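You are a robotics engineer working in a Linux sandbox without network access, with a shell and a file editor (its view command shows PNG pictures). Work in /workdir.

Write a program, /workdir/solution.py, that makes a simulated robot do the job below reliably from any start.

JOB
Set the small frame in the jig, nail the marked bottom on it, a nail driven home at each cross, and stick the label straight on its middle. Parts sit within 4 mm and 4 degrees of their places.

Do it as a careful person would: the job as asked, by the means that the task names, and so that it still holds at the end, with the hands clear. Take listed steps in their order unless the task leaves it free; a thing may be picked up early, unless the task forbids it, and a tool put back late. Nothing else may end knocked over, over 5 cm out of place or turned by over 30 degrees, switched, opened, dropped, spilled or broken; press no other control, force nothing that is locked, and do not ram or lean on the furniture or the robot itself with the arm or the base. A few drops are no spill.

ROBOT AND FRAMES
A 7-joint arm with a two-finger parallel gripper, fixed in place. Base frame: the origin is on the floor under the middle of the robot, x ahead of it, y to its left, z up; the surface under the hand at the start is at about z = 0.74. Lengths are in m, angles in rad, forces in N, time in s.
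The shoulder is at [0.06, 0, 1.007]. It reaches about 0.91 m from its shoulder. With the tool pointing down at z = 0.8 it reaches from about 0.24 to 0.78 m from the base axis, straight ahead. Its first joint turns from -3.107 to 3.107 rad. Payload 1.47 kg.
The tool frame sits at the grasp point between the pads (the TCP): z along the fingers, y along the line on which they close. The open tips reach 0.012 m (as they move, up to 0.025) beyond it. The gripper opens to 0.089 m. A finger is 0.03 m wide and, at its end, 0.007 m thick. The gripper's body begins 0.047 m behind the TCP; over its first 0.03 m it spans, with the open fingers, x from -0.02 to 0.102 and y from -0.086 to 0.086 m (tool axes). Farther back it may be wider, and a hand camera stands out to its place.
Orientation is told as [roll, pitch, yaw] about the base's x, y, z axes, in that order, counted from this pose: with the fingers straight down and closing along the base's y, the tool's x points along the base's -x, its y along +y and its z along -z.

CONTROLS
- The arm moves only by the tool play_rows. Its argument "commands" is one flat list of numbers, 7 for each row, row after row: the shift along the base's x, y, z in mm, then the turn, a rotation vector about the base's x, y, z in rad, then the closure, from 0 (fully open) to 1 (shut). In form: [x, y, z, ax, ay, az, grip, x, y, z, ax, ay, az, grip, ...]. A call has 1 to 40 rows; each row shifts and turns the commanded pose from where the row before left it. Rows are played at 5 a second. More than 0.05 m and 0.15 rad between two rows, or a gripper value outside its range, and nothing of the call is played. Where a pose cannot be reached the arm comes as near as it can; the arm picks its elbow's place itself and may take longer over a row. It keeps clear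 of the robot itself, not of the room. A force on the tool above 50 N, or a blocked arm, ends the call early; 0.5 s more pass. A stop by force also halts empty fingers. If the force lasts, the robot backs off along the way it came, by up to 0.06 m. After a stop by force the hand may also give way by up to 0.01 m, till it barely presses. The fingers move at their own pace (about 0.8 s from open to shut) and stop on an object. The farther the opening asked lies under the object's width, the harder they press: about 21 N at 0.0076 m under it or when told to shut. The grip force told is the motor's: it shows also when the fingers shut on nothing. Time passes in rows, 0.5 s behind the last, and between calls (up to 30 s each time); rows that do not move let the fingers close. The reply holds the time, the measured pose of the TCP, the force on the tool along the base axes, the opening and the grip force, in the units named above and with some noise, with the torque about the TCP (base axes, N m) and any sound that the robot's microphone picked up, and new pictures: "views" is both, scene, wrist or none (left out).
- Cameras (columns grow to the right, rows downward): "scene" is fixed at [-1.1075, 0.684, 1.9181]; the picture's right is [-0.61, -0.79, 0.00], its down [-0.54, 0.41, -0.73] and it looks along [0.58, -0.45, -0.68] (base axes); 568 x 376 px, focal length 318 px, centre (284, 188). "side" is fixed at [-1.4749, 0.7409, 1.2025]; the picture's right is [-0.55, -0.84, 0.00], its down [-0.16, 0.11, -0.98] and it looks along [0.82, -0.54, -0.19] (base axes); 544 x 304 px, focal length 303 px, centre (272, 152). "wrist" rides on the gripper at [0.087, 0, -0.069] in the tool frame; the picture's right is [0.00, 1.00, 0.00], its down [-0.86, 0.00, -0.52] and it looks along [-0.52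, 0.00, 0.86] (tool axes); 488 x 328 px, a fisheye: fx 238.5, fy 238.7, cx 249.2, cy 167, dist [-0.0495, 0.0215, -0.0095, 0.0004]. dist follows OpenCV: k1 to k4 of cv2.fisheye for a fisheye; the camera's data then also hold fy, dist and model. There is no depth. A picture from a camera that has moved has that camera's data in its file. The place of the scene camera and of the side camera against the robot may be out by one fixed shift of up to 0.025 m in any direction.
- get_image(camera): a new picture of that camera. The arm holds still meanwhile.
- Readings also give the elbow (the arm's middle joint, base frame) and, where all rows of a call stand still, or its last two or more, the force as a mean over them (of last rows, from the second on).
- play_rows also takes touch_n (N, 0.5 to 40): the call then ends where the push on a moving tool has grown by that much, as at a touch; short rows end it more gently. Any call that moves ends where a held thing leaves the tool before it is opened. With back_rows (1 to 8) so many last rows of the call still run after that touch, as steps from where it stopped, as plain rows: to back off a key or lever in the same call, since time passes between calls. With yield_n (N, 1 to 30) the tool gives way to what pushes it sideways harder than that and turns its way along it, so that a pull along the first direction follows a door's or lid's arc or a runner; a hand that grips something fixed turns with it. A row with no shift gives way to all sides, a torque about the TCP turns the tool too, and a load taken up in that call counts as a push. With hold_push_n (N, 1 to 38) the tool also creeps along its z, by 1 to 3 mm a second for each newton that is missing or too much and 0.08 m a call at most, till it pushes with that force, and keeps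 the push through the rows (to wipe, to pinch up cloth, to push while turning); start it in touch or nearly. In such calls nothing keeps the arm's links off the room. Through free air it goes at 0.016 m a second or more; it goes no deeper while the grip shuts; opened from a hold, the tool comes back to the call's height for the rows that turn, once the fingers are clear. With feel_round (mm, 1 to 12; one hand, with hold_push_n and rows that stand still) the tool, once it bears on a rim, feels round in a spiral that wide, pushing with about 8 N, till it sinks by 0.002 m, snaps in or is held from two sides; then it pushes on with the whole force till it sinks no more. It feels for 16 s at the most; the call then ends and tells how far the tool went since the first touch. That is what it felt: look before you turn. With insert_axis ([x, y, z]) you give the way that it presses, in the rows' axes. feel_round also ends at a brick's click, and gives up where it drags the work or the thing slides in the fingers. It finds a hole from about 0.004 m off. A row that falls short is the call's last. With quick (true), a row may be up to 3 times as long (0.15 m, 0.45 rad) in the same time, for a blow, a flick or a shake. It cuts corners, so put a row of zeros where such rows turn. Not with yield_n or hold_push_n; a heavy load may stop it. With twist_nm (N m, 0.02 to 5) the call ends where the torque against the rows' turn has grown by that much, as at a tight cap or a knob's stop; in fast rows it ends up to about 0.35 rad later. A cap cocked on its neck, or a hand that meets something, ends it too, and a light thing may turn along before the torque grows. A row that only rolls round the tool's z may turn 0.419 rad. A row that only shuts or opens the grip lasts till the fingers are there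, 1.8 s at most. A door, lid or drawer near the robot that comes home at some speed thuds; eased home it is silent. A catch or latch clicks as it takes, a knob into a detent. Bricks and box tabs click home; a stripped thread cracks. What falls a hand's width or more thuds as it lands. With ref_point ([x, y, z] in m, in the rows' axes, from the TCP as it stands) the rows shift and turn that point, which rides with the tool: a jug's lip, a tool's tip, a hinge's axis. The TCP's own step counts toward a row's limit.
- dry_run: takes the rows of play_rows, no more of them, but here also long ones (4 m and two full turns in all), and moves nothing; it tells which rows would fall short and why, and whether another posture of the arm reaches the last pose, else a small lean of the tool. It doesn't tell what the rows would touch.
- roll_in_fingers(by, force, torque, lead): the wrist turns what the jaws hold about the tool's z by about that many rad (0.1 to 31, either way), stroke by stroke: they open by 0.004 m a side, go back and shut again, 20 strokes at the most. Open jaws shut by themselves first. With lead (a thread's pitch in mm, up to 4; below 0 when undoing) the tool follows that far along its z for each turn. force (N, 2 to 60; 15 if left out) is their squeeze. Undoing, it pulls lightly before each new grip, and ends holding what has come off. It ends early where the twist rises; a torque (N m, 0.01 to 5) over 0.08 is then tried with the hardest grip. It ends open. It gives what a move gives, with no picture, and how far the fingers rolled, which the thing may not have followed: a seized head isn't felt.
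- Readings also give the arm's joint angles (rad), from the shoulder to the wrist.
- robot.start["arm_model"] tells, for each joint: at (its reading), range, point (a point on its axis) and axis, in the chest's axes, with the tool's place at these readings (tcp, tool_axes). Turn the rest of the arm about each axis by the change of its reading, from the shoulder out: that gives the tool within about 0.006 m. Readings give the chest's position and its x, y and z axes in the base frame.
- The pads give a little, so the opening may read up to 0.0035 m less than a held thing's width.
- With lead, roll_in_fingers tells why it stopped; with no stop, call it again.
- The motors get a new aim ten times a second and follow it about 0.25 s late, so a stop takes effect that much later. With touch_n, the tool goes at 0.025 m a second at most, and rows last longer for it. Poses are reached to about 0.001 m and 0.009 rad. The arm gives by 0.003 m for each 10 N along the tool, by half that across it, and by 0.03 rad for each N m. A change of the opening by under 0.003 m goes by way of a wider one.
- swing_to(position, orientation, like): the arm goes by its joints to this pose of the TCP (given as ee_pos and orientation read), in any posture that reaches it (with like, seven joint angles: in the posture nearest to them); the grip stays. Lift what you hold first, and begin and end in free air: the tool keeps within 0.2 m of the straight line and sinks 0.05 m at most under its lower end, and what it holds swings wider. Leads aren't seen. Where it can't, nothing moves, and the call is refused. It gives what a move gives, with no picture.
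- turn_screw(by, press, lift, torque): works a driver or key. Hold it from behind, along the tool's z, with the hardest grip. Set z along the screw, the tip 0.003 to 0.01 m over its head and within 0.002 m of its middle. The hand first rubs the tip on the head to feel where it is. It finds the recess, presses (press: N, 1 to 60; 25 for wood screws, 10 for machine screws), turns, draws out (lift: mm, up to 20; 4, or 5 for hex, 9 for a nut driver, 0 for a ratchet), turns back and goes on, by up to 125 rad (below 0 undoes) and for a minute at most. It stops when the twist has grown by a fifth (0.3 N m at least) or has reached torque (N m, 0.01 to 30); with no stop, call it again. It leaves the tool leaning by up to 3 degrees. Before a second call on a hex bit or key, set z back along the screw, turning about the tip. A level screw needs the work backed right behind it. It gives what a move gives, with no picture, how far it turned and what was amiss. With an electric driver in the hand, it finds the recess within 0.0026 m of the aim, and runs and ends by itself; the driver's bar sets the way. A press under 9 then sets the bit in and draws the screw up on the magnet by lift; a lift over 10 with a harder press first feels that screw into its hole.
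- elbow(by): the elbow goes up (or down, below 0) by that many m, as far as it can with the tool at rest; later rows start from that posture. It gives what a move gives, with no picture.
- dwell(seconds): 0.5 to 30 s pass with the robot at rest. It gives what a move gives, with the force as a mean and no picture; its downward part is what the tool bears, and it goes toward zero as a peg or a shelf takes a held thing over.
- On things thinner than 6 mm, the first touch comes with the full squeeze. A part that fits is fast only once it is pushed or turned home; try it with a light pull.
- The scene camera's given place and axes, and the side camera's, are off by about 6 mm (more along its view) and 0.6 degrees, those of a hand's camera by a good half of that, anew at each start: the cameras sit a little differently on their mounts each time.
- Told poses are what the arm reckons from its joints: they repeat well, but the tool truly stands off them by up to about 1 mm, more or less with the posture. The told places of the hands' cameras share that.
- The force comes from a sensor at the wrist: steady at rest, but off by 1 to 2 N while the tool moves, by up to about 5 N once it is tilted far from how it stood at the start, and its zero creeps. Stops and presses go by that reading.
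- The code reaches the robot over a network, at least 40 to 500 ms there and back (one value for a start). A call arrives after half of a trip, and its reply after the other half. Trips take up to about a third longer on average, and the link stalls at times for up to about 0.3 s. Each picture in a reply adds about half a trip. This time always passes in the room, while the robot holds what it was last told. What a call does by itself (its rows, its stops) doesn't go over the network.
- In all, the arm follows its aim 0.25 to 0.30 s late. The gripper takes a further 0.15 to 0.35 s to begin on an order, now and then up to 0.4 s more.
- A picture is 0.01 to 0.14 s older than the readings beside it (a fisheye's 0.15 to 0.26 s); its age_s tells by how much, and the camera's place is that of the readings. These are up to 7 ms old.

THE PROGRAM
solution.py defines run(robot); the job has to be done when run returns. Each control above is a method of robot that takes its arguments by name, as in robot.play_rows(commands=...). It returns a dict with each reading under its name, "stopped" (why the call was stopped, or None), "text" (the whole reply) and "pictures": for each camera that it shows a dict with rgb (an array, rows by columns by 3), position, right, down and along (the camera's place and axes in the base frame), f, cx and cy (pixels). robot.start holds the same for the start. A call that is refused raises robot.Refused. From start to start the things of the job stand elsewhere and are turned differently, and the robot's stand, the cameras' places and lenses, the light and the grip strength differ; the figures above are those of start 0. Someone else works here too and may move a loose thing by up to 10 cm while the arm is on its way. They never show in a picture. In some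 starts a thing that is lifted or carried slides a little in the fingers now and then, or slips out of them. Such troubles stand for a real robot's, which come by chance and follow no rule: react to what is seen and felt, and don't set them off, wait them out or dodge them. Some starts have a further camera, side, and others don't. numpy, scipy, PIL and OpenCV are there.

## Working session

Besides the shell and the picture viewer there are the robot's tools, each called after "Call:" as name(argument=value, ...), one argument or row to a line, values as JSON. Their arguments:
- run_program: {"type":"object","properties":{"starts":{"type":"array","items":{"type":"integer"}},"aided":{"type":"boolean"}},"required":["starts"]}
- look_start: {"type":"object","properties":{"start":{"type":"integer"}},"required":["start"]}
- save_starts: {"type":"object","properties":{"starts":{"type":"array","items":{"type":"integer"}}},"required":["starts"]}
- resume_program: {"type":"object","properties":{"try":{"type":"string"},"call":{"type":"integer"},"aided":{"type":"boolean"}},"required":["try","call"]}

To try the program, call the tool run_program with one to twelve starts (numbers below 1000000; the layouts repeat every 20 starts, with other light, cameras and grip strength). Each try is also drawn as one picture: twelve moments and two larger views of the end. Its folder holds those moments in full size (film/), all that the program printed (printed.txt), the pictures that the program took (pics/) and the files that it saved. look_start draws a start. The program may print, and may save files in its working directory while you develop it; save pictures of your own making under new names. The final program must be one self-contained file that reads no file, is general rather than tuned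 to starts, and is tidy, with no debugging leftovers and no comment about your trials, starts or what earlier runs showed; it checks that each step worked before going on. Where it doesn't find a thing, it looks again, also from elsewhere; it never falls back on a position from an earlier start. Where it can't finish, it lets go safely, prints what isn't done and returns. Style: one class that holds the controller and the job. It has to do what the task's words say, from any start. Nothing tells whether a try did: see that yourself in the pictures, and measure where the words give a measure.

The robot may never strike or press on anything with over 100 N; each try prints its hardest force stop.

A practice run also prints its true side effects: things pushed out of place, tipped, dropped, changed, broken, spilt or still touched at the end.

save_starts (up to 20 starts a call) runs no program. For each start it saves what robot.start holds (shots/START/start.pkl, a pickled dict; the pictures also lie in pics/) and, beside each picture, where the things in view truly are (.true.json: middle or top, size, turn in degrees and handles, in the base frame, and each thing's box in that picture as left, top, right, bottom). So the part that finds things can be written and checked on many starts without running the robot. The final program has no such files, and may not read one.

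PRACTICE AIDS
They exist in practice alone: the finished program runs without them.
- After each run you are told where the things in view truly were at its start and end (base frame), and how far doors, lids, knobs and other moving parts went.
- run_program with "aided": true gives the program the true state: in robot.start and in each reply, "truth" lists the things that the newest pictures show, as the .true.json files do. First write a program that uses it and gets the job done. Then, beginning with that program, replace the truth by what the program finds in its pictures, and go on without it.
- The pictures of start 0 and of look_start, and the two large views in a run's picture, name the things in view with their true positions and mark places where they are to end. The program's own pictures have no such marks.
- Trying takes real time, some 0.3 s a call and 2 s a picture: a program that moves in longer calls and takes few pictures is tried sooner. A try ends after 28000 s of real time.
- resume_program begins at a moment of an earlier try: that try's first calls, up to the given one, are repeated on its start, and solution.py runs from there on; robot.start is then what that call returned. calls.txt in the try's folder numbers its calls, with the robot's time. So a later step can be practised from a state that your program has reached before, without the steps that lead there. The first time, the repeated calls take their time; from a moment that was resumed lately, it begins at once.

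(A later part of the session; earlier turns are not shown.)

```bash
cd /workdir; ls runs/002_start0 runs/002_start0/pics; cat runs/002_start0/calls.txt | head -20; cat > dev/mont.py <<'EOF'
import sys,pickle,numpy as np,cv2
def load(f):
    if f.endswith('.pkl'):
        r=pickle.load(open(f,'rb')); p=r['pictures']; 
        return cv2.cvtColor(np.ascontiguousarray((p.get('wrist') or list(p.values())[0])['rgb']),cv2.COLOR_RGB2BGR)
    return cv2.imread(f)
out=sys.argv[1]; cols=int(sys.argv[2]); sc=float(sys.argv[3]); fs=sys.argv[4:]
ims=[cv2.resize(load(f),None,fx=sc,fy=sc,interpolation=cv2.INTER_CUBIC) for f in fs]
h=max(a.shape[0] for a in ims);w=max(a.shape[1] for a in ims)
M=np.zeros((h*((len(ims)+cols-1)//cols),w*cols,3),np.uint8)
for k,a in enumerate(ims):
    cv2.putText(a,fs[k].split('/')[-1],(2,12),0,0.45,(0,255,255),1)
    M[k//cols*h:k//cols*h+a.shape[0],k%cols*w:k%cols*w+a.shape[1]]=a
cv2.imwrite(out,M)
EOF
D=runs/002_start0; python3 dev/mont.py /tmp/a.png 2 1.7 $D/{hammer,hammer2,nails,nails2,label,label2}.pkl;  python3 dev/mont.py /tmp/b.png 2 1.7 $D/{jig,jig2,leaflet,leaflet2,bottom,bottom2}.pkl
```

```text
runs/002_start0:
bottom.pkl
bottom2.pkl
calls.txt
film
film.png
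frame.pkl
hammer.pkl
hammer2.pkl
jig.pkl
jig2.pkl
label.pkl
label2.pkl
leaflet.pkl
leaflet2.pkl
nails.pkl
nails2.pkl
pics
printed.txt
solution.py

runs/002_start0/pics:
000_scene.json
000_scene.png
000_side.json
000_side.png
000_wrist.json
000_wrist.png
004_wrist.json
004_wrist.png
009_wrist.json
009_wrist.png
014_wrist.json
014_wrist.png
019_wrist.json
019_wrist.png
023_wrist.json
023_wrist.png
028_wrist.json
028_wrist.png
033_wrist.json
033_wrist.png
038_wrist.json
038_wrist.png
043_wrist.json
043_wrist.png
047_wrist.json
047_wrist.png
052_wrist.json
052_wrist.png
057_wrist.json
057_wrist.png
062_wrist.json
062_wrist.png
1 0.9 s play_rows
2 3.1 s play_rows
3 4.3 s play_rows
4 4.5 s get_image
5 5.8 s play_rows
6 7.4 s play_rows
7 8.6 s play_rows
8 8.8 s get_image
9 10.1 s play_rows
10 11.8 s play_rows
11 13.0 s play_rows
12 13.2 s get_image
13 14.6 s play_rows
14 15.9 s play_rows
15 17.3 s play_rows
16 17.6 s get_image
17 19.1 s play_rows
18 21.0 s play_rows
19 22.2 s play_rows
20 22.4 s get_image
```

View /tmp/a.png

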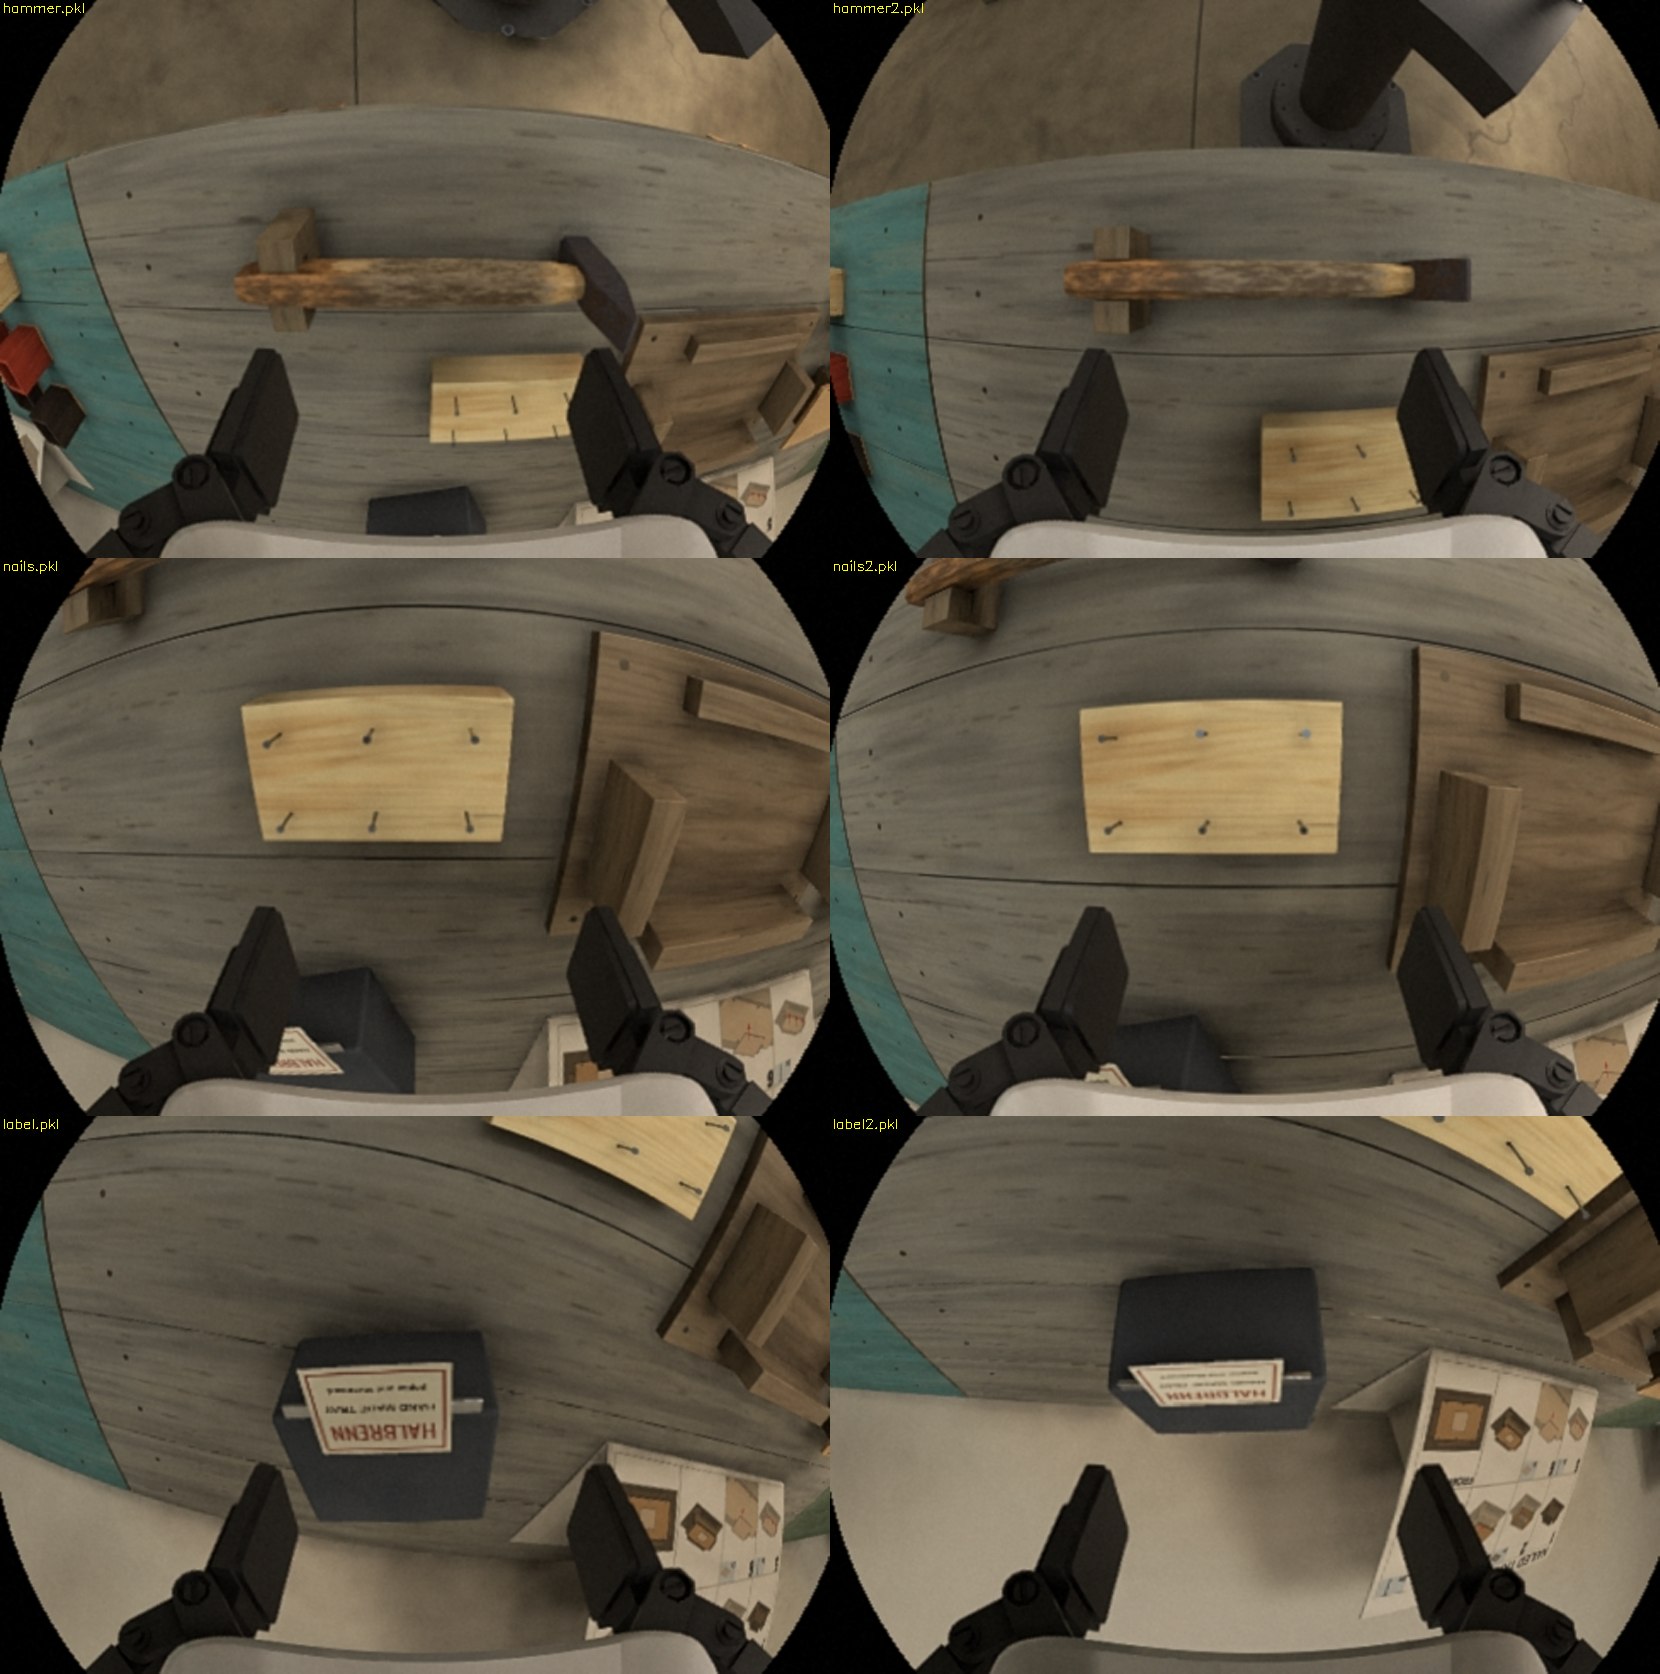

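View /tmp/b.png

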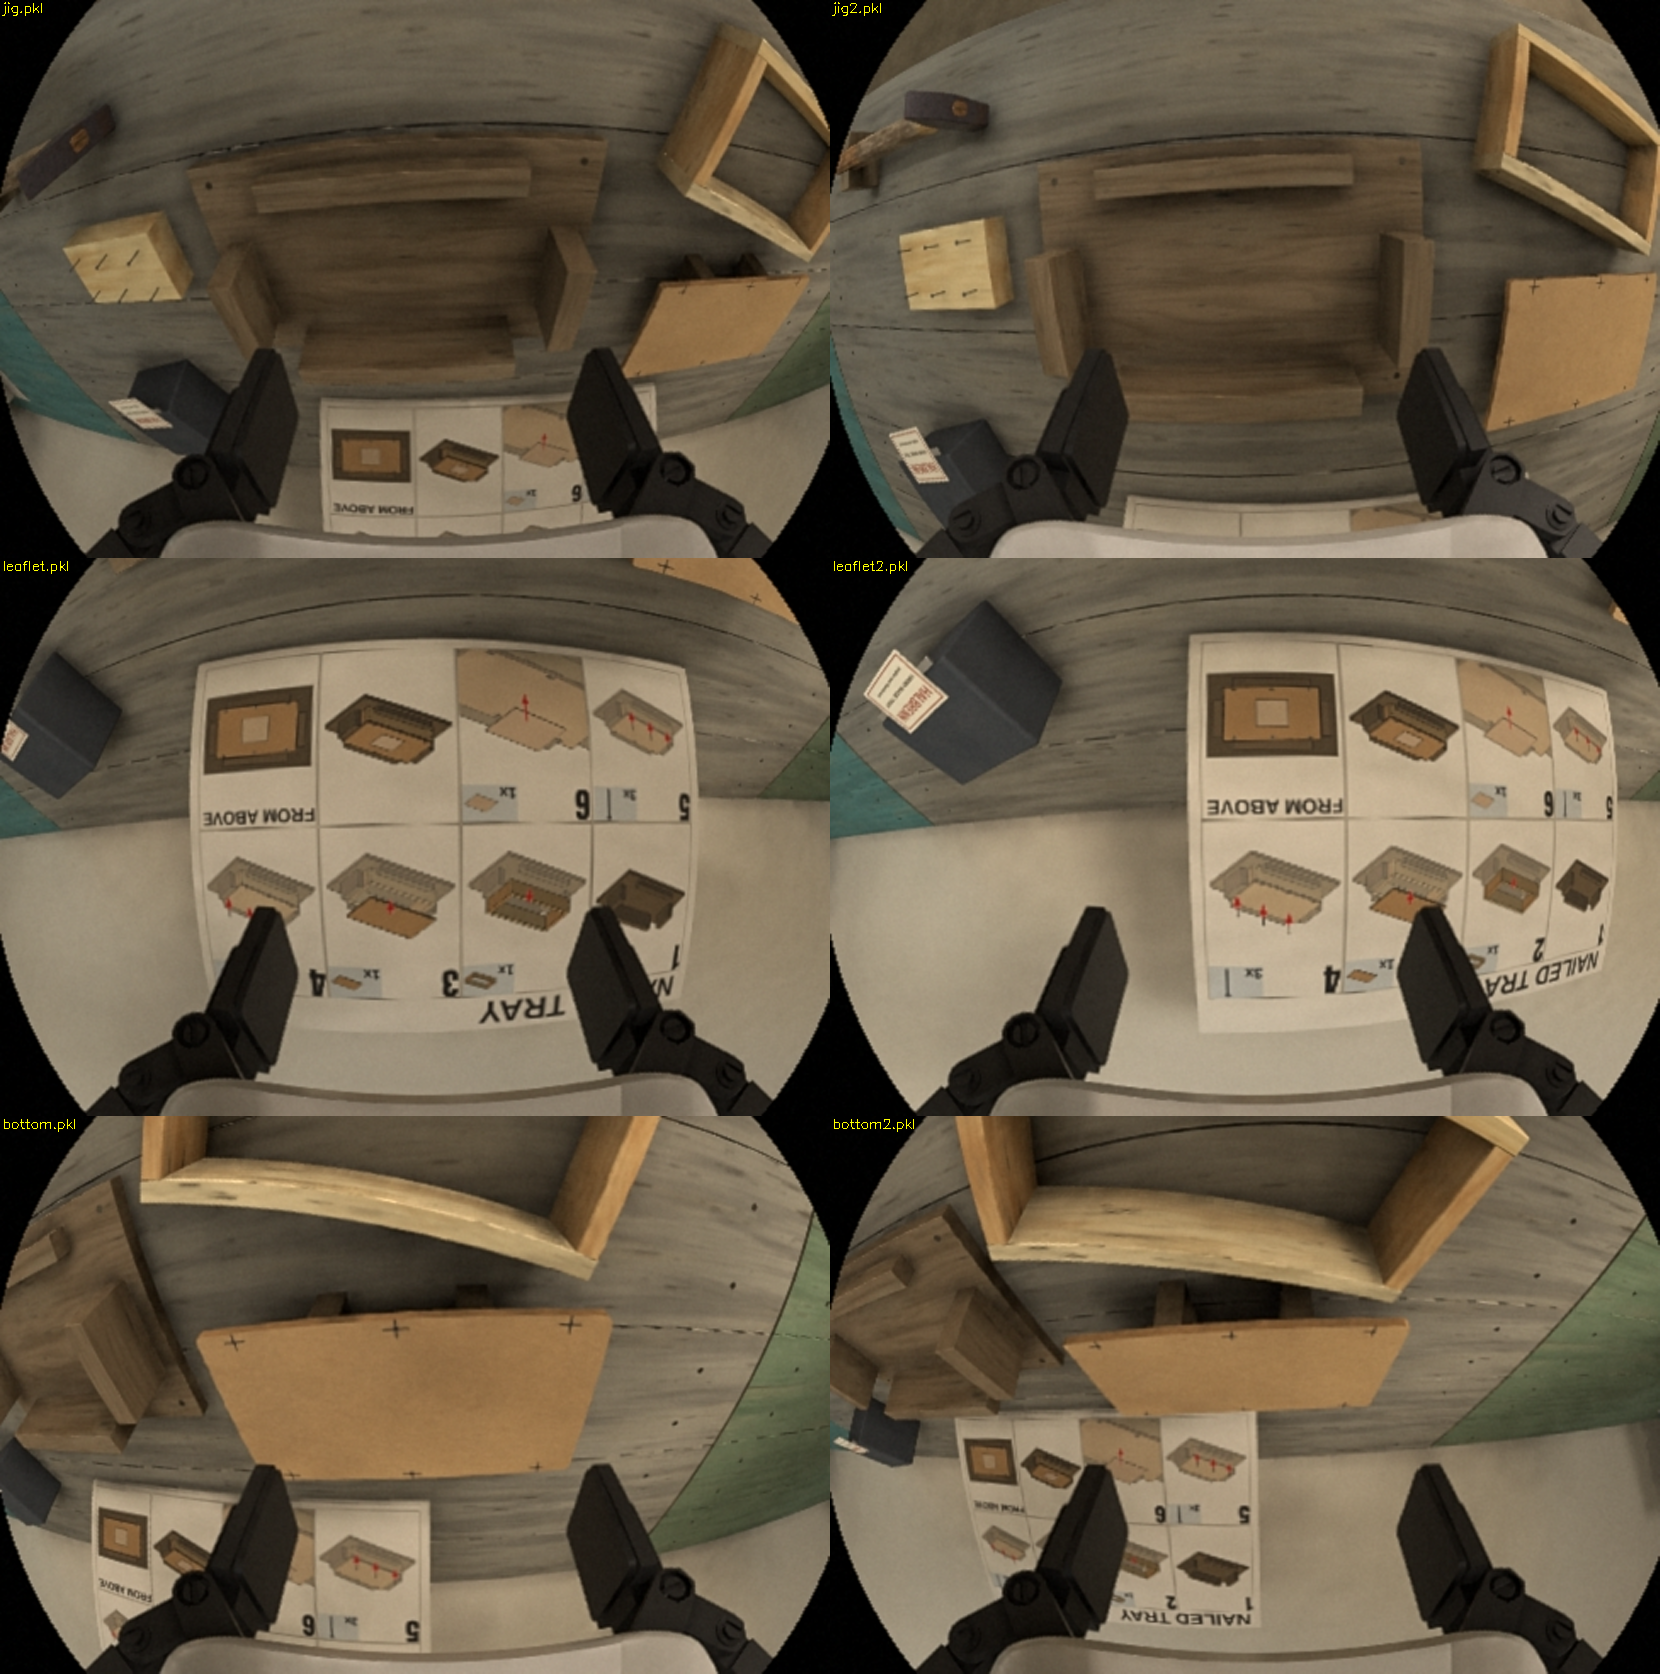

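```bash
cd /workdir; cat > dev/t1.py <<'EOF'
import pickle,glob,numpy as np,cv2
for f in ['nails','nails2','jig2','bottom','hammer2']:
    r=pickle.load(open(f'runs/002_start0/{f}.pkl','rb'))
    print(f, list(r.keys()))
    for t in r['truth']: print('   ',t)
ims=[]
for f in ['leaflet','leaflet2']:
    r=pickle.load(open(f'runs/002_start0/{f}.pkl','rb'))
    a=r['pictures']['wrist']['rgb'][::-1,::-1,::-1][40:300,20:390]
    ims.append(cv2.resize(a,None,fx=3.2,fy=3.2,interpolation=cv2.INTER_LANCZOS4))
cv2.imwrite('/tmp/a.png',np.vstack(ims))
EOF
python3 dev/t1.py
```

```text
nails ['stopped', 'text', 'taken', 'truth', 'pictures']
    {'name': 'small frame', 'centre': [0.034, 0.636, 0.763], 'size': [0.211, 0.122, 0.046], 'yaw': -62.0, 'tilt': 0, 'foot_top_z': [0.74, 0.786]}
    {'name': 'marked bottom', 'centre': [0.154, 0.748, 0.788], 'size': [0.21, 0.121, 0.006], 'yaw': -45.0, 'tilt': 0, 'foot_top_z': [0.785, 0.791]}
    {'name': 'paper label', 'centre': [0.655, 0.373, 0.816], 'size': [0.07, 0.06, 0.0], 'yaw': -27.0, 'tilt': 0, 'foot_top_z': [0.815, 0.816]}
    {'name': 'peen hammer', 'centre': [0.436, 0.17, 0.788], 'size': [0.219, 0.023, 0.095], 'yaw': -45.0, 'tilt': 0, 'foot_top_z': [0.74, 0.836]}
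    {'name': 'label feeder', 'centre': [0.679, 0.42, 0.777], 'size': [0.12, 0.118, 0.075], 'yaw': -27.0, 'tilt': 0, 'foot_top_z': [0.74, 0.815]}
    {'name': 'leaflet', 'centre': [0.48, 0.782, 0.873], 'size': [0.42, 0.193, 0.265], 'yaw': -48.0, 'tilt': 0, 'foot_top_z': [0.74, 1.005]}
nails2 ['stopped', 'text', 'taken', 'truth', 'pictures']
    {'name': 'small frame', 'centre': [0.034, 0.636, 0.763], 'size': [0.211, 0.122, 0.046], 'yaw': -62.0, 'tilt': 0, 'foot_top_z': [0.74, 0.786]}
    {'name': 'marked bottom', 'centre': [0.154, 0.748, 0.788], 'size': [0.21, 0.121, 0.006], 'yaw': -45.0, 'tilt': 0, 'foot_top_z': [0.785, 0.791]}
    {'name': 'paper label', 'centre': [0.655, 0.373, 0.816], 'size': [0.07, 0.06, 0.0], 'yaw': -27.0, 'tilt': 0, 'foot_top_z': [0.815, 0.816]}
    {'name': 'peen hammer', 'centre': [0.436, 0.17, 0.788], 'size': [0.219, 0.023, 0.095], 'yaw': -45.0, 'tilt': 0, 'foot_top_z': [0.74, 0.836]}
    {'name': 'label feeder', 'centre': [0.679, 0.42, 0.777], 'size': [0.12, 0.118, 0.075], 'yaw': -27.0, 'tilt': 0, 'foot_top_z': [0.74, 0.815]}
    {'name': 'leaflet', 'centre': [0.48, 0.782, 0.873], 'size': [0.42, 0.193, 0.265], 'yaw': -48.0, 'tilt': 0, 'foot_top_z': [0.74, 1.005]}
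jig2 ['stopped', 'text', 'taken', 'truth', 'pictures']
    {'name': 'small frame', 'centre': [0.034, 0.636, 0.763], 'size': [0.211, 0.122, 0.046], 'yaw': -62.0, 'tilt': 0, 'foot_top_z': [0.74, 0.786]}
    {'name': 'marked bottom', 'centre': [0.154, 0.748, 0.788], 'size': [0.21, 0.121, 0.006], 'yaw': -45.0, 'tilt': 0, 'foot_top_z': [0.785, 0.791]}
    {'name': 'paper label', 'centre': [0.655, 0.373, 0.816], 'size': [0.07, 0.06, 0.0], 'yaw': -27.0, 'tilt': 0, 'foot_top_z': [0.815, 0.816]}
    {'name': 'leaflet', 'centre': [0.48, 0.782, 0.873], 'size': [0.42, 0.193, 0.265], 'yaw': -48.0, 'tilt': 0, 'foot_top_z': [0.74, 1.005]}
    {'name': 'peen hammer', 'centre': [0.436, 0.17, 0.788], 'size': [0.219, 0.023, 0.095], 'yaw': -45.0, 'tilt': 0, 'foot_top_z': [0.74, 0.836]}
    {'name': 'label feeder', 'centre': [0.679, 0.42, 0.777], 'size': [0.12, 0.118, 0.075], 'yaw': -27.0, 'tilt': 0, 'foot_top_z': [0.74, 0.815]}
bottom ['stopped', 'text', 'taken', 'truth', 'pictures']
    {'name': 'small frame', 'centre': [0.034, 0.636, 0.763], 'size': [0.211, 0.122, 0.046], 'yaw': -62.0, 'tilt': 0, 'foot_top_z': [0.74, 0.786]}
    {'name': 'marked bottom', 'centre': [0.154, 0.748, 0.788], 'size': [0.21, 0.121, 0.006], 'yaw': -45.0, 'tilt': 0, 'foot_top_z': [0.785, 0.791]}
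    {'name': 'paper label', 'centre': [0.655, 0.373, 0.816], 'size': [0.07, 0.06, 0.0], 'yaw': -27.0, 'tilt': 0, 'foot_top_z': [0.815, 0.816]}
    {'name': 'leaflet', 'centre': [0.48, 0.782, 0.873], 'size': [0.42, 0.193, 0.265], 'yaw': -48.0, 'tilt': 0, 'foot_top_z': [0.74, 1.005]}
hammer2 ['stopped', 'text', 'taken', 'truth', 'pictures']
    {'name': 'small frame', 'centre': [0.034, 0.636, 0.763], 'size': [0.211, 0.122, 0.046], 'yaw': -62.0, 'tilt': 0, 'foot_top_z': [0.74, 0.786]}
    {'name': 'marked bottom', 'centre': [0.154, 0.748, 0.788], 'size': [0.21, 0.121, 0.006], 'yaw': -45.0, 'tilt': 0, 'foot_top_z': [0.785, 0.791]}
    {'name': 'paper label', 'centre': [0.655, 0.373, 0.816], 'size': [0.07, 0.06, 0.0], 'yaw': -27.0, 'tilt': 0, 'foot_top_z': [0.815, 0.816]}
    {'name': 'peen hammer', 'centre': [0.436, 0.17, 0.788], 'size': [0.219, 0.023, 0.095], 'yaw': -45.0, 'tilt': 0, 'foot_top_z': [0.74, 0.836]}
    {'name': 'label feeder', 'centre': [0.679, 0.42, 0.777], 'size': [0.12, 0.118, 0.075], 'yaw': -27.0, 'tilt': 0, 'foot_top_z': [0.74, 0.815]}
```

View /tmp/a.png

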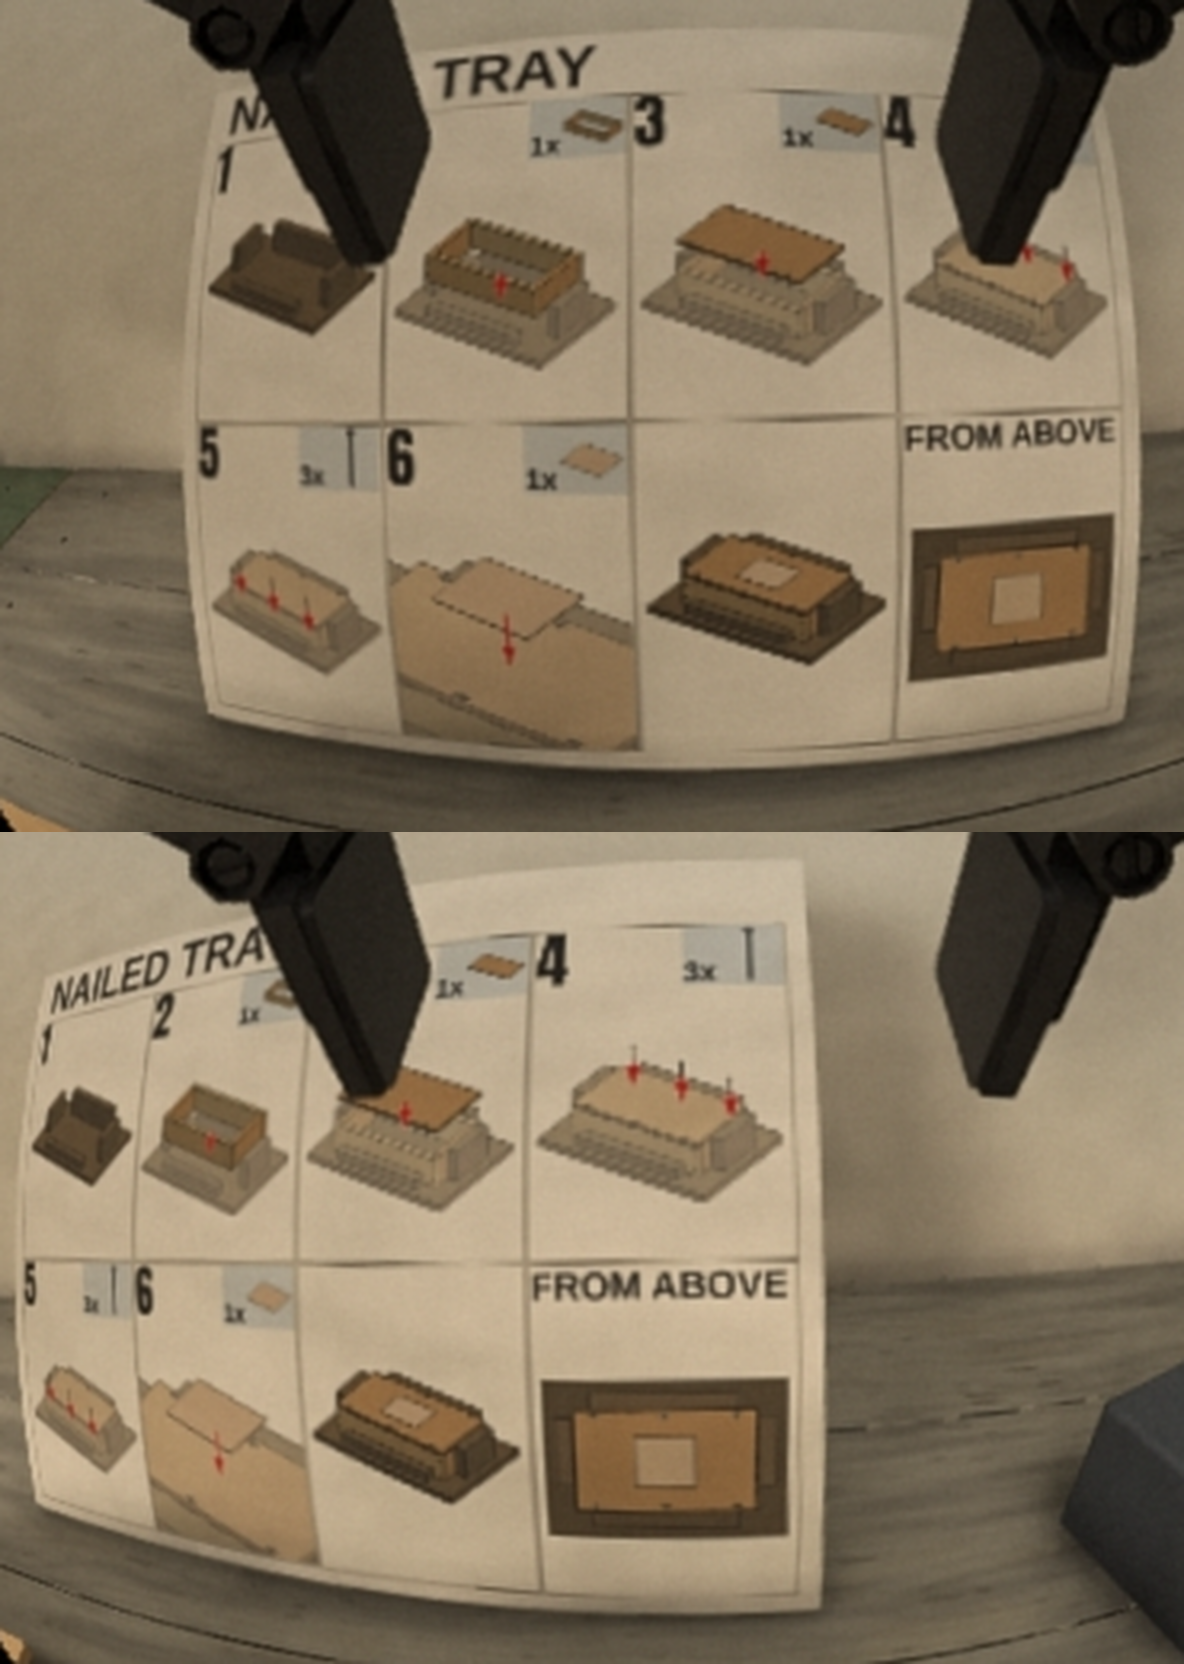

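View /workdir/runs/002_start0/film.png

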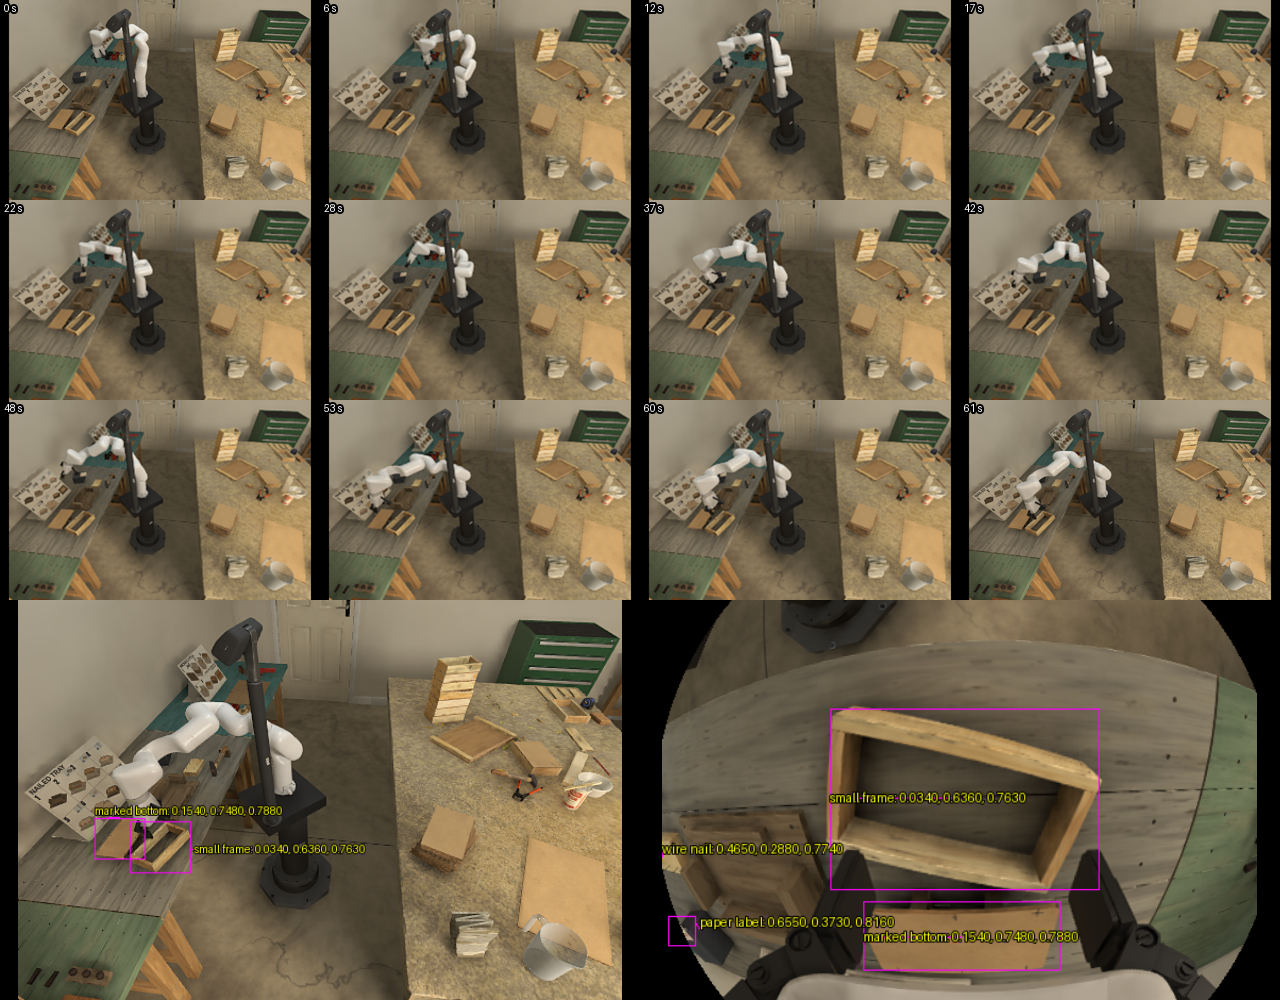

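```bash
cd /workdir; cat > dev/kin.py <<'EOF'
import numpy as np, pickle
from scipy.spatial.transform import Rotation as Rot
class Arm:
    def __init__(s,start):
        m=start['arm_model']; s.at=np.array(m['at']); s.rng=np.array(m['range'])
        C=np.array(start['chest axes']).T; c=np.array(start['chest position'])
        s.pt=np.array(m['point'])@C.T+c; s.ax=np.array(m['axis'])@C.T; s.ax/=np.linalg.norm(s.ax,axis=1)[:,None]
        s.tcp=C@np.array(m['tcp'])+c; s.Rt=C@np.array(m['tool_axes']).T
    def fk(s,q):
        R=np.eye(3); t=np.zeros(3); pts=[];axs=[]
        for i in range(7):
            pts.append(R@s.pt[i]+t); axs.append(R@s.ax[i])
            Ri=Rot.from_rotvec(s.ax[i]*(q[i]-s.at[i])).as_matrix()
            t=t+R@(s.pt[i]-Ri@s.pt[i]); R=R@Ri
        return R@s.tcp+t,R@s.Rt,np.array(pts),np.array(axs)
    def ik(s,p,R,q0,qp=None,it=100,w=None):
        q=np.array(q0,float)
        for k in range(it):
            pp,RR,pts,axs=s.fk(q)
            e=np.r_[p-pp,0.3*Rot.from_matrix(R@RR.T).as_rotvec()]
            J=np.vstack([np.cross(axs,pp-pts).T,0.3*axs.T])
            Ji=J.T@np.linalg.inv(J@J.T+1e-4*np.eye(6))
            dq=Ji@e
            if qp is not None and k<it-10: dq+=0.3*(np.eye(7)-Ji@J)@((qp-q)*(1 if w is None else w))
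            n=np.abs(dq).max(); dq*=min(1,0.3/max(n,1e-9))
            q=np.clip(q+dq,s.rng[:,0],s.rng[:,1])
        return q,np.linalg.norm(e)
if __name__=='__main__':
    np.set_printoptions(precision=4,suppress=True)
    for i in [0,8]:
        a=Arm(pickle.load(open(f'/workdir/shots/{i}/start.pkl','rb')))
        p,R,pts,axs=a.fk(np.zeros(7)); print(p,R,pts,axs,sep='\n')
    import json
    for i in range(20):
        seen={}
        for c in ['scene','side','wrist']:
            for t in json.load(open(f'/workdir/shots/{i}/pics/000_{c}.true.json'))['things']: seen[t['name']]=t
        a=np.radians(seen['marked bottom']['yaw']); u=np.array([np.cos(a),np.sin(a)]); v=np.array([-np.sin(a),np.cos(a)])
        b=np.array(seen['marked bottom']['centre'][:2])
        s=f"{i:2d} {seen['marked bottom']['yaw']} bottom {b@u:.3f} {b@v:.3f} |"
        for n in ['small frame','paper label','peen hammer','leaflet']:
            if n in seen:
                c=np.array(seen[n]['centre'][:2])-b; s+=f" {n.split()[-1]} {c@u:.3f} {c@v:.3f} {(seen[n]['yaw']-np.degrees(a)+90)%180-90:.0f} |"
        print(s)
EOF
python3 dev/kin.py
```

```text
[-0.0409 -0.      1.8892]
[[-1.     -0.0002  0.    ]
 [ 0.0002 -1.     -0.    ]
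 [ 0.     -0.      1.    ]]
[[ 0.06    0.      1.0069]
 [ 0.06    0.      1.0069]
 [ 0.06   -0.      1.2999]
 [ 0.1125  0.      1.2999]
 [ 0.0351 -0.      1.6424]
 [ 0.0351 -0.      1.6424]
 [-0.0409 -0.      1.7394]]
[[ 0.      0.      1.    ]
 [ 0.      1.      0.    ]
 [ 0.0001 -0.      1.    ]
 [ 0.0001  1.      0.    ]
 [ 0.     -0.      1.    ]
 [ 0.0002  1.      0.    ]
 [ 0.     -0.      1.    ]]
[-0.0412  0.0002  1.8894]
[[-1.      0.0004 -0.0001]
 [-0.0004 -1.      0.    ]
 [-0.0001  0.      1.    ]]
[[ 0.0599  0.0001  1.0071]
 [ 0.0599  0.0001  1.0071]
 [ 0.0599  0.0001  1.3001]
 [ 0.1124  0.0002  1.3001]
 [ 0.0348  0.0001  1.6426]
 [ 0.0348  0.0001  1.6426]
 [-0.0412  0.0001  1.7396]]
[[ 0.      0.      1.    ]
 [-0.0005  1.      0.    ]
 [-0.0001  0.      1.    ]
 [-0.0004  1.      0.    ]
 [ 0.     -0.0001  1.    ]
 [-0.0004  1.      0.    ]
 [-0.0001  0.      1.    ]]
 0 -45.0 bottom -0.420 0.638 | frame -0.006 -0.164 -17 | label 0.619 0.089 18 | hammer 0.608 -0.209 0 |
 1 -45.0 bottom -0.320 0.688 | frame 0.020 -0.204 3 | label 0.626 0.100 22 | hammer 0.609 -0.210 0 |
 2 -45.0 bottom -0.320 0.588 | frame 0.028 -0.190 17 | label 0.605 0.068 13 | hammer 0.608 -0.211 0 | leaflet 0.264 0.214 -7 |
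 3 -45.0 bottom -0.270 0.638 | frame -0.020 -0.151 -2 | label 0.632 0.041 8 |
 4 -45.0 bottom -0.269 0.688 | frame -0.032 -0.155 8 | label 0.573 0.042 -16 | hammer 0.607 -0.210 0 |
 5 -45.0 bottom -0.370 0.639 | frame -0.013 -0.197 -9 | label 0.643 0.040 14 | hammer 0.608 -0.211 0 |
 6 -45.0 bottom -0.270 0.588 | frame 0.006 -0.154 -1 | label 0.581 0.081 5 | hammer 0.608 -0.211 0 |
 7 -45.0 bottom -0.320 0.688 | frame -0.081 -0.163 3 | label 0.591 0.028 -33 |
 8 -90.0 bottom -0.420 0.588 | frame -0.052 -0.180 18 | label 0.575 0.012 -11 | hammer 0.608 -0.210 0 |
 9 -90.0 bottom -0.370 0.538 | frame -0.043 -0.181 -10 | label 0.607 0.004 14 | hammer 0.608 -0.210 0 | leaflet 0.262 0.215 -5 |
10 -45.0 bottom -0.320 0.588 | frame -0.000 -0.174 -1 | label 0.584 0.092 -5 | hammer 0.608 -0.211 0 | leaflet 0.288 0.240 -1 |
11 -90.0 bottom -0.420 0.538 | frame -0.008 -0.186 -22 | label 0.595 0.061 -27 | hammer 0.608 -0.210 0 |
12 -45.0 bottom -0.320 0.738 | frame 0.027 -0.181 30 | label 0.552 0.091 -27 |
13 -45.0 bottom -0.370 0.688 | frame -0.098 -0.173 14 | label 0.606 0.028 -9 |
14 -45.0 bottom -0.269 0.688 | frame -0.047 -0.192 8 | label 0.605 0.095 -10 | hammer 0.607 -0.210 0 |
15 -90.0 bottom -0.470 0.638 | frame -0.078 -0.201 -20 | label 0.585 0.008 -13 | hammer 0.608 -0.210 0 |
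16 -45.0 bottom -0.320 0.688 | frame 0.008 -0.163 13 | label 0.629 0.039 -9 | hammer 0.609 -0.210 0 |
17 -45.0 bottom -0.370 0.588 | frame -0.040 -0.163 13 | label 0.557 0.018 -14 |
18 -45.0 bottom -0.320 0.638 | frame -0.062 -0.160 -8 | label 0.610 0.045 15 | hammer 0.607 -0.210 0 |
19 -45.0 bottom -0.370 0.588 | frame 0.008 -0.190 -6 | label 0.561 0.079 -21 | hammer 0.608 -0.209 0 | leaflet 0.185 0.206 -1 |
```

```bash
cd /workdir; cat > dev/base.py <<'EOF'
import numpy as np, cv2, pickle
from scipy.spatial.transform import Rotation as Rot
np.set_printoptions(precision=4,suppress=True,linewidth=160)
R0=np.diag([-1.,1,-1])
def rz(a): return Rot.from_euler('z',a).as_matrix()
def ry(a): return Rot.from_euler('y',a).as_matrix()
def rx(a): return Rot.from_euler('x',a).as_matrix()
class Arm:
    def __init__(s,start):
        m=start['arm_model']; s.at=np.array(m['at']); s.rng=np.array(m['range'])
        s.pt=np.array(m['point'])+[0,0,1.007]; s.ax=np.array(m['axis']); s.ax/=np.linalg.norm(s.ax,axis=1)[:,None]
        s.tcp=np.array(m['tcp'])+[0,0,1.007]; s.Rt=np.array(m['tool_axes']).T
    def fk(s,q):
        R=np.eye(3); t=np.zeros(3); pts=[];axs=[]
        for i in range(7):
            pts.append(R@s.pt[i]+t); axs.append(R@s.ax[i])
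            Ri=Rot.from_rotvec(s.ax[i]*(q[i]-s.at[i])).as_matrix()
            t=t+R@(s.pt[i]-Ri@s.pt[i]); R=R@Ri
        return R@s.tcp+t,R@s.Rt,np.array(pts),np.array(axs)
    def ik(s,p,R,q0,qp=None,it=60,w=None):
        q=np.array(q0,float)
        for k in range(it):
            pp,RR,pts,axs=s.fk(q)
            e=np.r_[p-pp,0.3*Rot.from_matrix(R@RR.T).as_rotvec()]
            J=np.vstack([np.cross(axs,pp-pts).T,0.3*axs.T])
            Ji=J.T@np.linalg.inv(J@J.T+1e-4*np.eye(6))
            dq=Ji@e
            if qp is not None and k<it-10: dq+=0.3*(np.eye(7)-Ji@J)@((qp-q)*(1 if w is None else w))
            n=np.abs(dq).max(); dq*=min(1,0.3/max(n,1e-9))
            q=np.clip(q+dq,s.rng[:,0],s.rng[:,1])
        return q,np.linalg.norm(e)
class B:
    def __init__(s,robot,start0=None):
        s.r=robot; s.last=robot.start; s.grip=0.0
        if 'ee_pos' not in s.last: s.last=robot.dwell(seconds=0.5)
        s.sync(); s.n=0
        if 'arm_model' in robot.start: s.arm=Arm(robot.start)
    def sync(s): s.p=np.array(s.last['ee_pos']); s.R=s.Rm(s.last)
    def Rm(s,rep): return Rot.from_euler('xyz',rep['orientation']).as_matrix()@R0
    def rows(s,p,R,step=0.045,ang=0.14,grip=None,p0=None,Rs=None):
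        p0=s.p if p0 is None else p0; Rs=s.R if Rs is None else Rs
        d=np.array(p)-p0; rv=Rot.from_matrix(R@Rs.T).as_rotvec()
        n=max(1,int(np.ceil(max(np.linalg.norm(d)/step,np.linalg.norm(rv)/ang))))
        return [[*(d/n*1000),*(rv/n),s.grip if grip is None else grip]]*n
    def play(s,rows,**k):
        rep=s.r.play_rows(commands=[float(x) for r in rows for x in r],**k); s.last=rep
        return rep
    def brief(s,tag=''):
        r=s.last
        print(tag,'t',r['time_s'],'p',r['ee_pos'],'o',r['orientation'],'F',r['force'],'M',r['moment'],'w',r['gripper_width'],r['finger_force'],'q',r['joint angles'],'|',r['stopped'],{k:v for k,v in r.items() if k not in('time_s','ee_pos','orientation','force','moment','gripper_width','finger_force','joint angles','stopped','text','truth','pictures','elbow','chest position','chest axes')})
    def go(s,p,R=None,step=0.045,show=None,**k):
        R=s.R if R is None else R
        rows=s.rows(p,R,step)
        while len(rows)>40:
            s.play(rows[:40]); rows=rows[40:]
        rep=s.play(rows,**k)
        s.p=np.array(p,float); s.R=R
        if rep['stopped'] or np.linalg.norm(s.p-rep['ee_pos'])>0.01: s.sync(); s.brief('STOP/short')
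        elif show is not None: s.brief(show)
        return rep
    def fingers(s,g,n=1,show=None):
        s.grip=g; s.play([[0,0,0,0,0,0,g]]*n)
        if show is not None: s.brief(show)
    def swing(s,p,R,like):
        s.last=s.r.swing_to(position=[float(x) for x in p],orientation=[float(x) for x in Rot.from_matrix(R@R0.T).as_euler('xyz')],like=[float(x) for x in like]); s.p=np.array(p,float); s.R=R
    def natural(s,p,R):
        az=np.arctan2(p[1],p[0]-0.06); x=R[:,0]
        q7=(az-np.arctan2(x[1],x[0])+np.pi)%(2*np.pi)-np.pi
        q0=np.array([az,0.2,0,1.7,0,1.2,q7]); q,e=s.arm.ik(np.array(p),R,q0,q0,w=np.array([1,0,1,0,0,0,0]))
        return q
    def pic(s,name,cam='wrist'):
        rep=s.r.get_image(camera=cam); rep=dict(rep); rep['state']={k:v for k,v in s.last.items() if k!='pictures'}
        pickle.dump(rep,open(f'{name}.pkl','wb'))
        return rep
    def truth(s,name=None):
        for t in s.last.get('truth',[]):
            if name is None or name in t['name']: print('   ',t)
EOF
cat dev/base.py > solution.py; cat >> solution.py <<'EOF'
def run(robot):
    b=B(robot)
    T={t['name']:t for t in robot.start['truth']}
    a=np.radians(T['marked bottom']['yaw']); u=np.array([np.cos(a),np.sin(a),0]); v=np.array([-np.sin(a),np.cos(a),0]); O=np.array(T['marked bottom']['centre']); O[2]=0
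    def W(uu,vv,z): return O+uu*u+vv*v+np.array([0,0,z])
    out=a+np.pi/2+np.pi
    def pose(target,dist,yaw,pitch):
        R=rz(out+yaw)@ry(pitch)@R0
        along=R@np.array([-0.52,0,0.86]); along/=np.linalg.norm(along)
        return target-along*dist-R@np.array([0.087,0,-0.069]),R
    def look(name,target,dist,yaw,pitch):
        p,R=pose(target,dist,yaw,pitch)
        if np.linalg.norm(p-b.p)>0.1 and min(p[2],b.p[2])<0.92:
            b.go([b.p[0],b.p[1],max(b.p[2],0.93)])
            b.go([p[0],p[1],max(p[2],0.93)],R)
        b.go(p,R); b.fingers(b.grip,2,show=name)
        b.pic(name)
    p,R=pose(W(0.3,-0.08,0.76),0.40,0,0.2)
    b.swing(p,R,b.natural(p,R)); print(b.last['text'])
    J=W(0.3,-0.06,0.77)
    look('v00',J,0.40,0,0.2)
    look('v01',J,0.27,0,0.45)
    look('v02',J,0.27,1.2,0.2)
    look('v03',J,0.27,2.2,0.0)
    look('v04',J,0.25,0,0)
    look('v05',J,0.27,-1.2,0.2)
    look('v06',J,0.27,-2.2,0.0)
    N=W(0.545,-0.06,0.78)
    look('v07',N,0.18,-1.57,0.0)
    look('v08',N,0.18,0,0.3)
    look('v09',N,0.18,0,-0.3)
    look('v10',N,0.18,1.57,0.0)
    H=W(0.608,-0.21,0.79)
    look('v11',H,0.22,1.57,0.0)
    look('v12',H,0.22,0,0.54)
    look('v13',H,0.22,0,-0.45)
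    look('v14',H,0.24,-1.57,-0.2)
    L=np.array(T['paper label']['centre'])
    look('v15',L,0.18,-1.57,0.0)
    look('v16',L,0.18,0.3,0.4)
    look('v17',L,0.18,1.57,0.0)
    look('v18',W(0,0,0.79),0.25,1.57,0)
    look('v19',W(0,0,0.79),0.25,0,0.45)
    look('v20',W(0,0,0.79),0.25,-1.57,-0.1)
    look('v21',W(0,-0.16,0.78),0.25,0,0.45)
    b.fingers(1.0,2,'closed'); b.pic('v22')
    b.fingers(0.5,2,'half'); b.pic('v23')
EOF
```

```text
(no output)
```

Call:
run_program(
  starts=[0],
  aided=true,
)

```text
start 0: the program ran to its end; ended at 115 s after 83 calls; force stops 0; side effects: none; picture: runs/003_start0/film.png
truly, at the start (base frame, m): small frame middle [0.034, 0.636, 0.763], turned -62.0 degrees; marked bottom middle [0.154, 0.748, 0.788], turned -45.0 degrees; paper label middle [0.655, 0.373, 0.816], turned -27.0 degrees; peen hammer middle [0.436, 0.17, 0.788], turned -45.0 degrees; label feeder middle [0.679, 0.42, 0.777], turned -27.0 degrees
truly, at the end (base frame, m): small frame middle [0.034, 0.636, 0.763], turned -62.0 degrees; marked bottom middle [0.154, 0.748, 0.788], turned -45.0 degrees
468, 1.478, -1.637] | None {'mean force': [0.08, 0.05, -0.23], "joints allow a turn about the tool's z of": [4.887, -1.396]}
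STOP/short t 93.8 p [0.2629, 0.6722, 0.9316] o [0.004, 0.005, -0.789] F [0.3, 0.2, -0.1] M [-0.02, 0.04, 0.0] w 0.0888 0.0 q [1.157, 1.127, 0.538, 0.447, -0.48, 1.618, -0.972] | None {'out of reach, approached as far as the arm can': 'row 12 (row 12: the arm is stretched; short by 0.043 m and 0.0 rad)', "joints allow a turn about the tool's z of": [4.189, -2.094]}
STOP/short t 95.0 p [0.2596, 0.6739, 0.9315] o [0.004, 0.005, -0.789] F [0.2, 0.2, -0.3] M [-0.02, 0.03, 0.0] w 0.0888 0.1 q [1.166, 1.133, 0.534, 0.435, -0.478, 1.621, -0.969] | None {'out of reach, approached as far as the arm can': 'row 1 (row 1: the arm is stretched; short by 0.04 m and 0.0 rad)', "joints allow a turn about the tool's z of": [4.189, -2.094]}
v18 t 96.1 p [0.2599, 0.6739, 0.9314] o [0.004, 0.005, -0.789] F [0.2, 0.2, -0.1] M [-0.02, 0.02, 0.0] w 0.0888 0.1 q [1.18, 1.154, 0.529, 0.391, -0.48, 1.639, -0.977] | None {'mean force': [0.12, 0.12, 0.04], "joints allow a turn about the tool's z of": [4.014, -2.094]}
v19 t 100.9 p [0.1364, 0.7297, 0.9385] o [0.0, 0.448, -2.354] F [0.3, -0.1, -0.1] M [0.03, 0.04, 0.02] w 0.0888 0.1 q [1.41, 0.742, 0.209, 1.192, -0.555, 0.949, 1.023] | None {'mean force': [0.18, 0.01, 0.01], "joints allow a turn about the tool's z of": [2.618, -4.189]}
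v20 t 105.5 p [0.1843, 0.7102, 0.9315] o [-0.068, -0.022, 2.614] F [0.1, 0.5, -0.1] M [-0.06, 0.01, 0.0] w 0.0888 0.0 q [1.379, 1.134, 0.093, 0.405, -0.087, 1.532, 1.943] | None {'mean force': [0.05, 0.35, 0.03], "joints allow a turn about the tool's z of": [1.222, -5.061]}
v21 t 110.2 p [0.0137, 0.6184, 0.9302] o [0.086, 0.51, -2.061] F [0.5, -0.1, -0.1] M [0.01, 0.06, 0.03] w 0.0888 0.0 q [1.674, 0.328, 0.072, 1.855, -0.644, 0.698, 1.127] | None {'mean force': [0.24, 0.04, -0.02], "joints allow a turn about the tool's z of": [2.094, -4.363]}
closed t 112.5 p [0.0138, 0.6184, 0.9302] o [0.086, 0.51, -2.063] F [0.3, 0.0, 0.1] M [0.0, 0.04, 0.02] w 0.0 17.3 q [1.674, 0.328, 0.072, 1.855, -0.644, 0.698, 1.127] | None {'mean force': [0.21, -0.02, -0.03], "joints allow a turn about the tool's z of": [2.094, -4.363]}
half t 114.7 p [0.0138, 0.6184, 0.9302] o [0.086, 0.51, -2.063] F [0.2, -0.1, 0.3] M [-0.01, 0.04, 0.01] w 0.0443 0.1 q [1.674, 0.328, 0.072, 1.855, -0.644, 0.698, 1.127] | None {'mean force': [0.11, 0.01, 0.04], "joints allow a turn about the tool's z of": [2.094, -4.363]}
```

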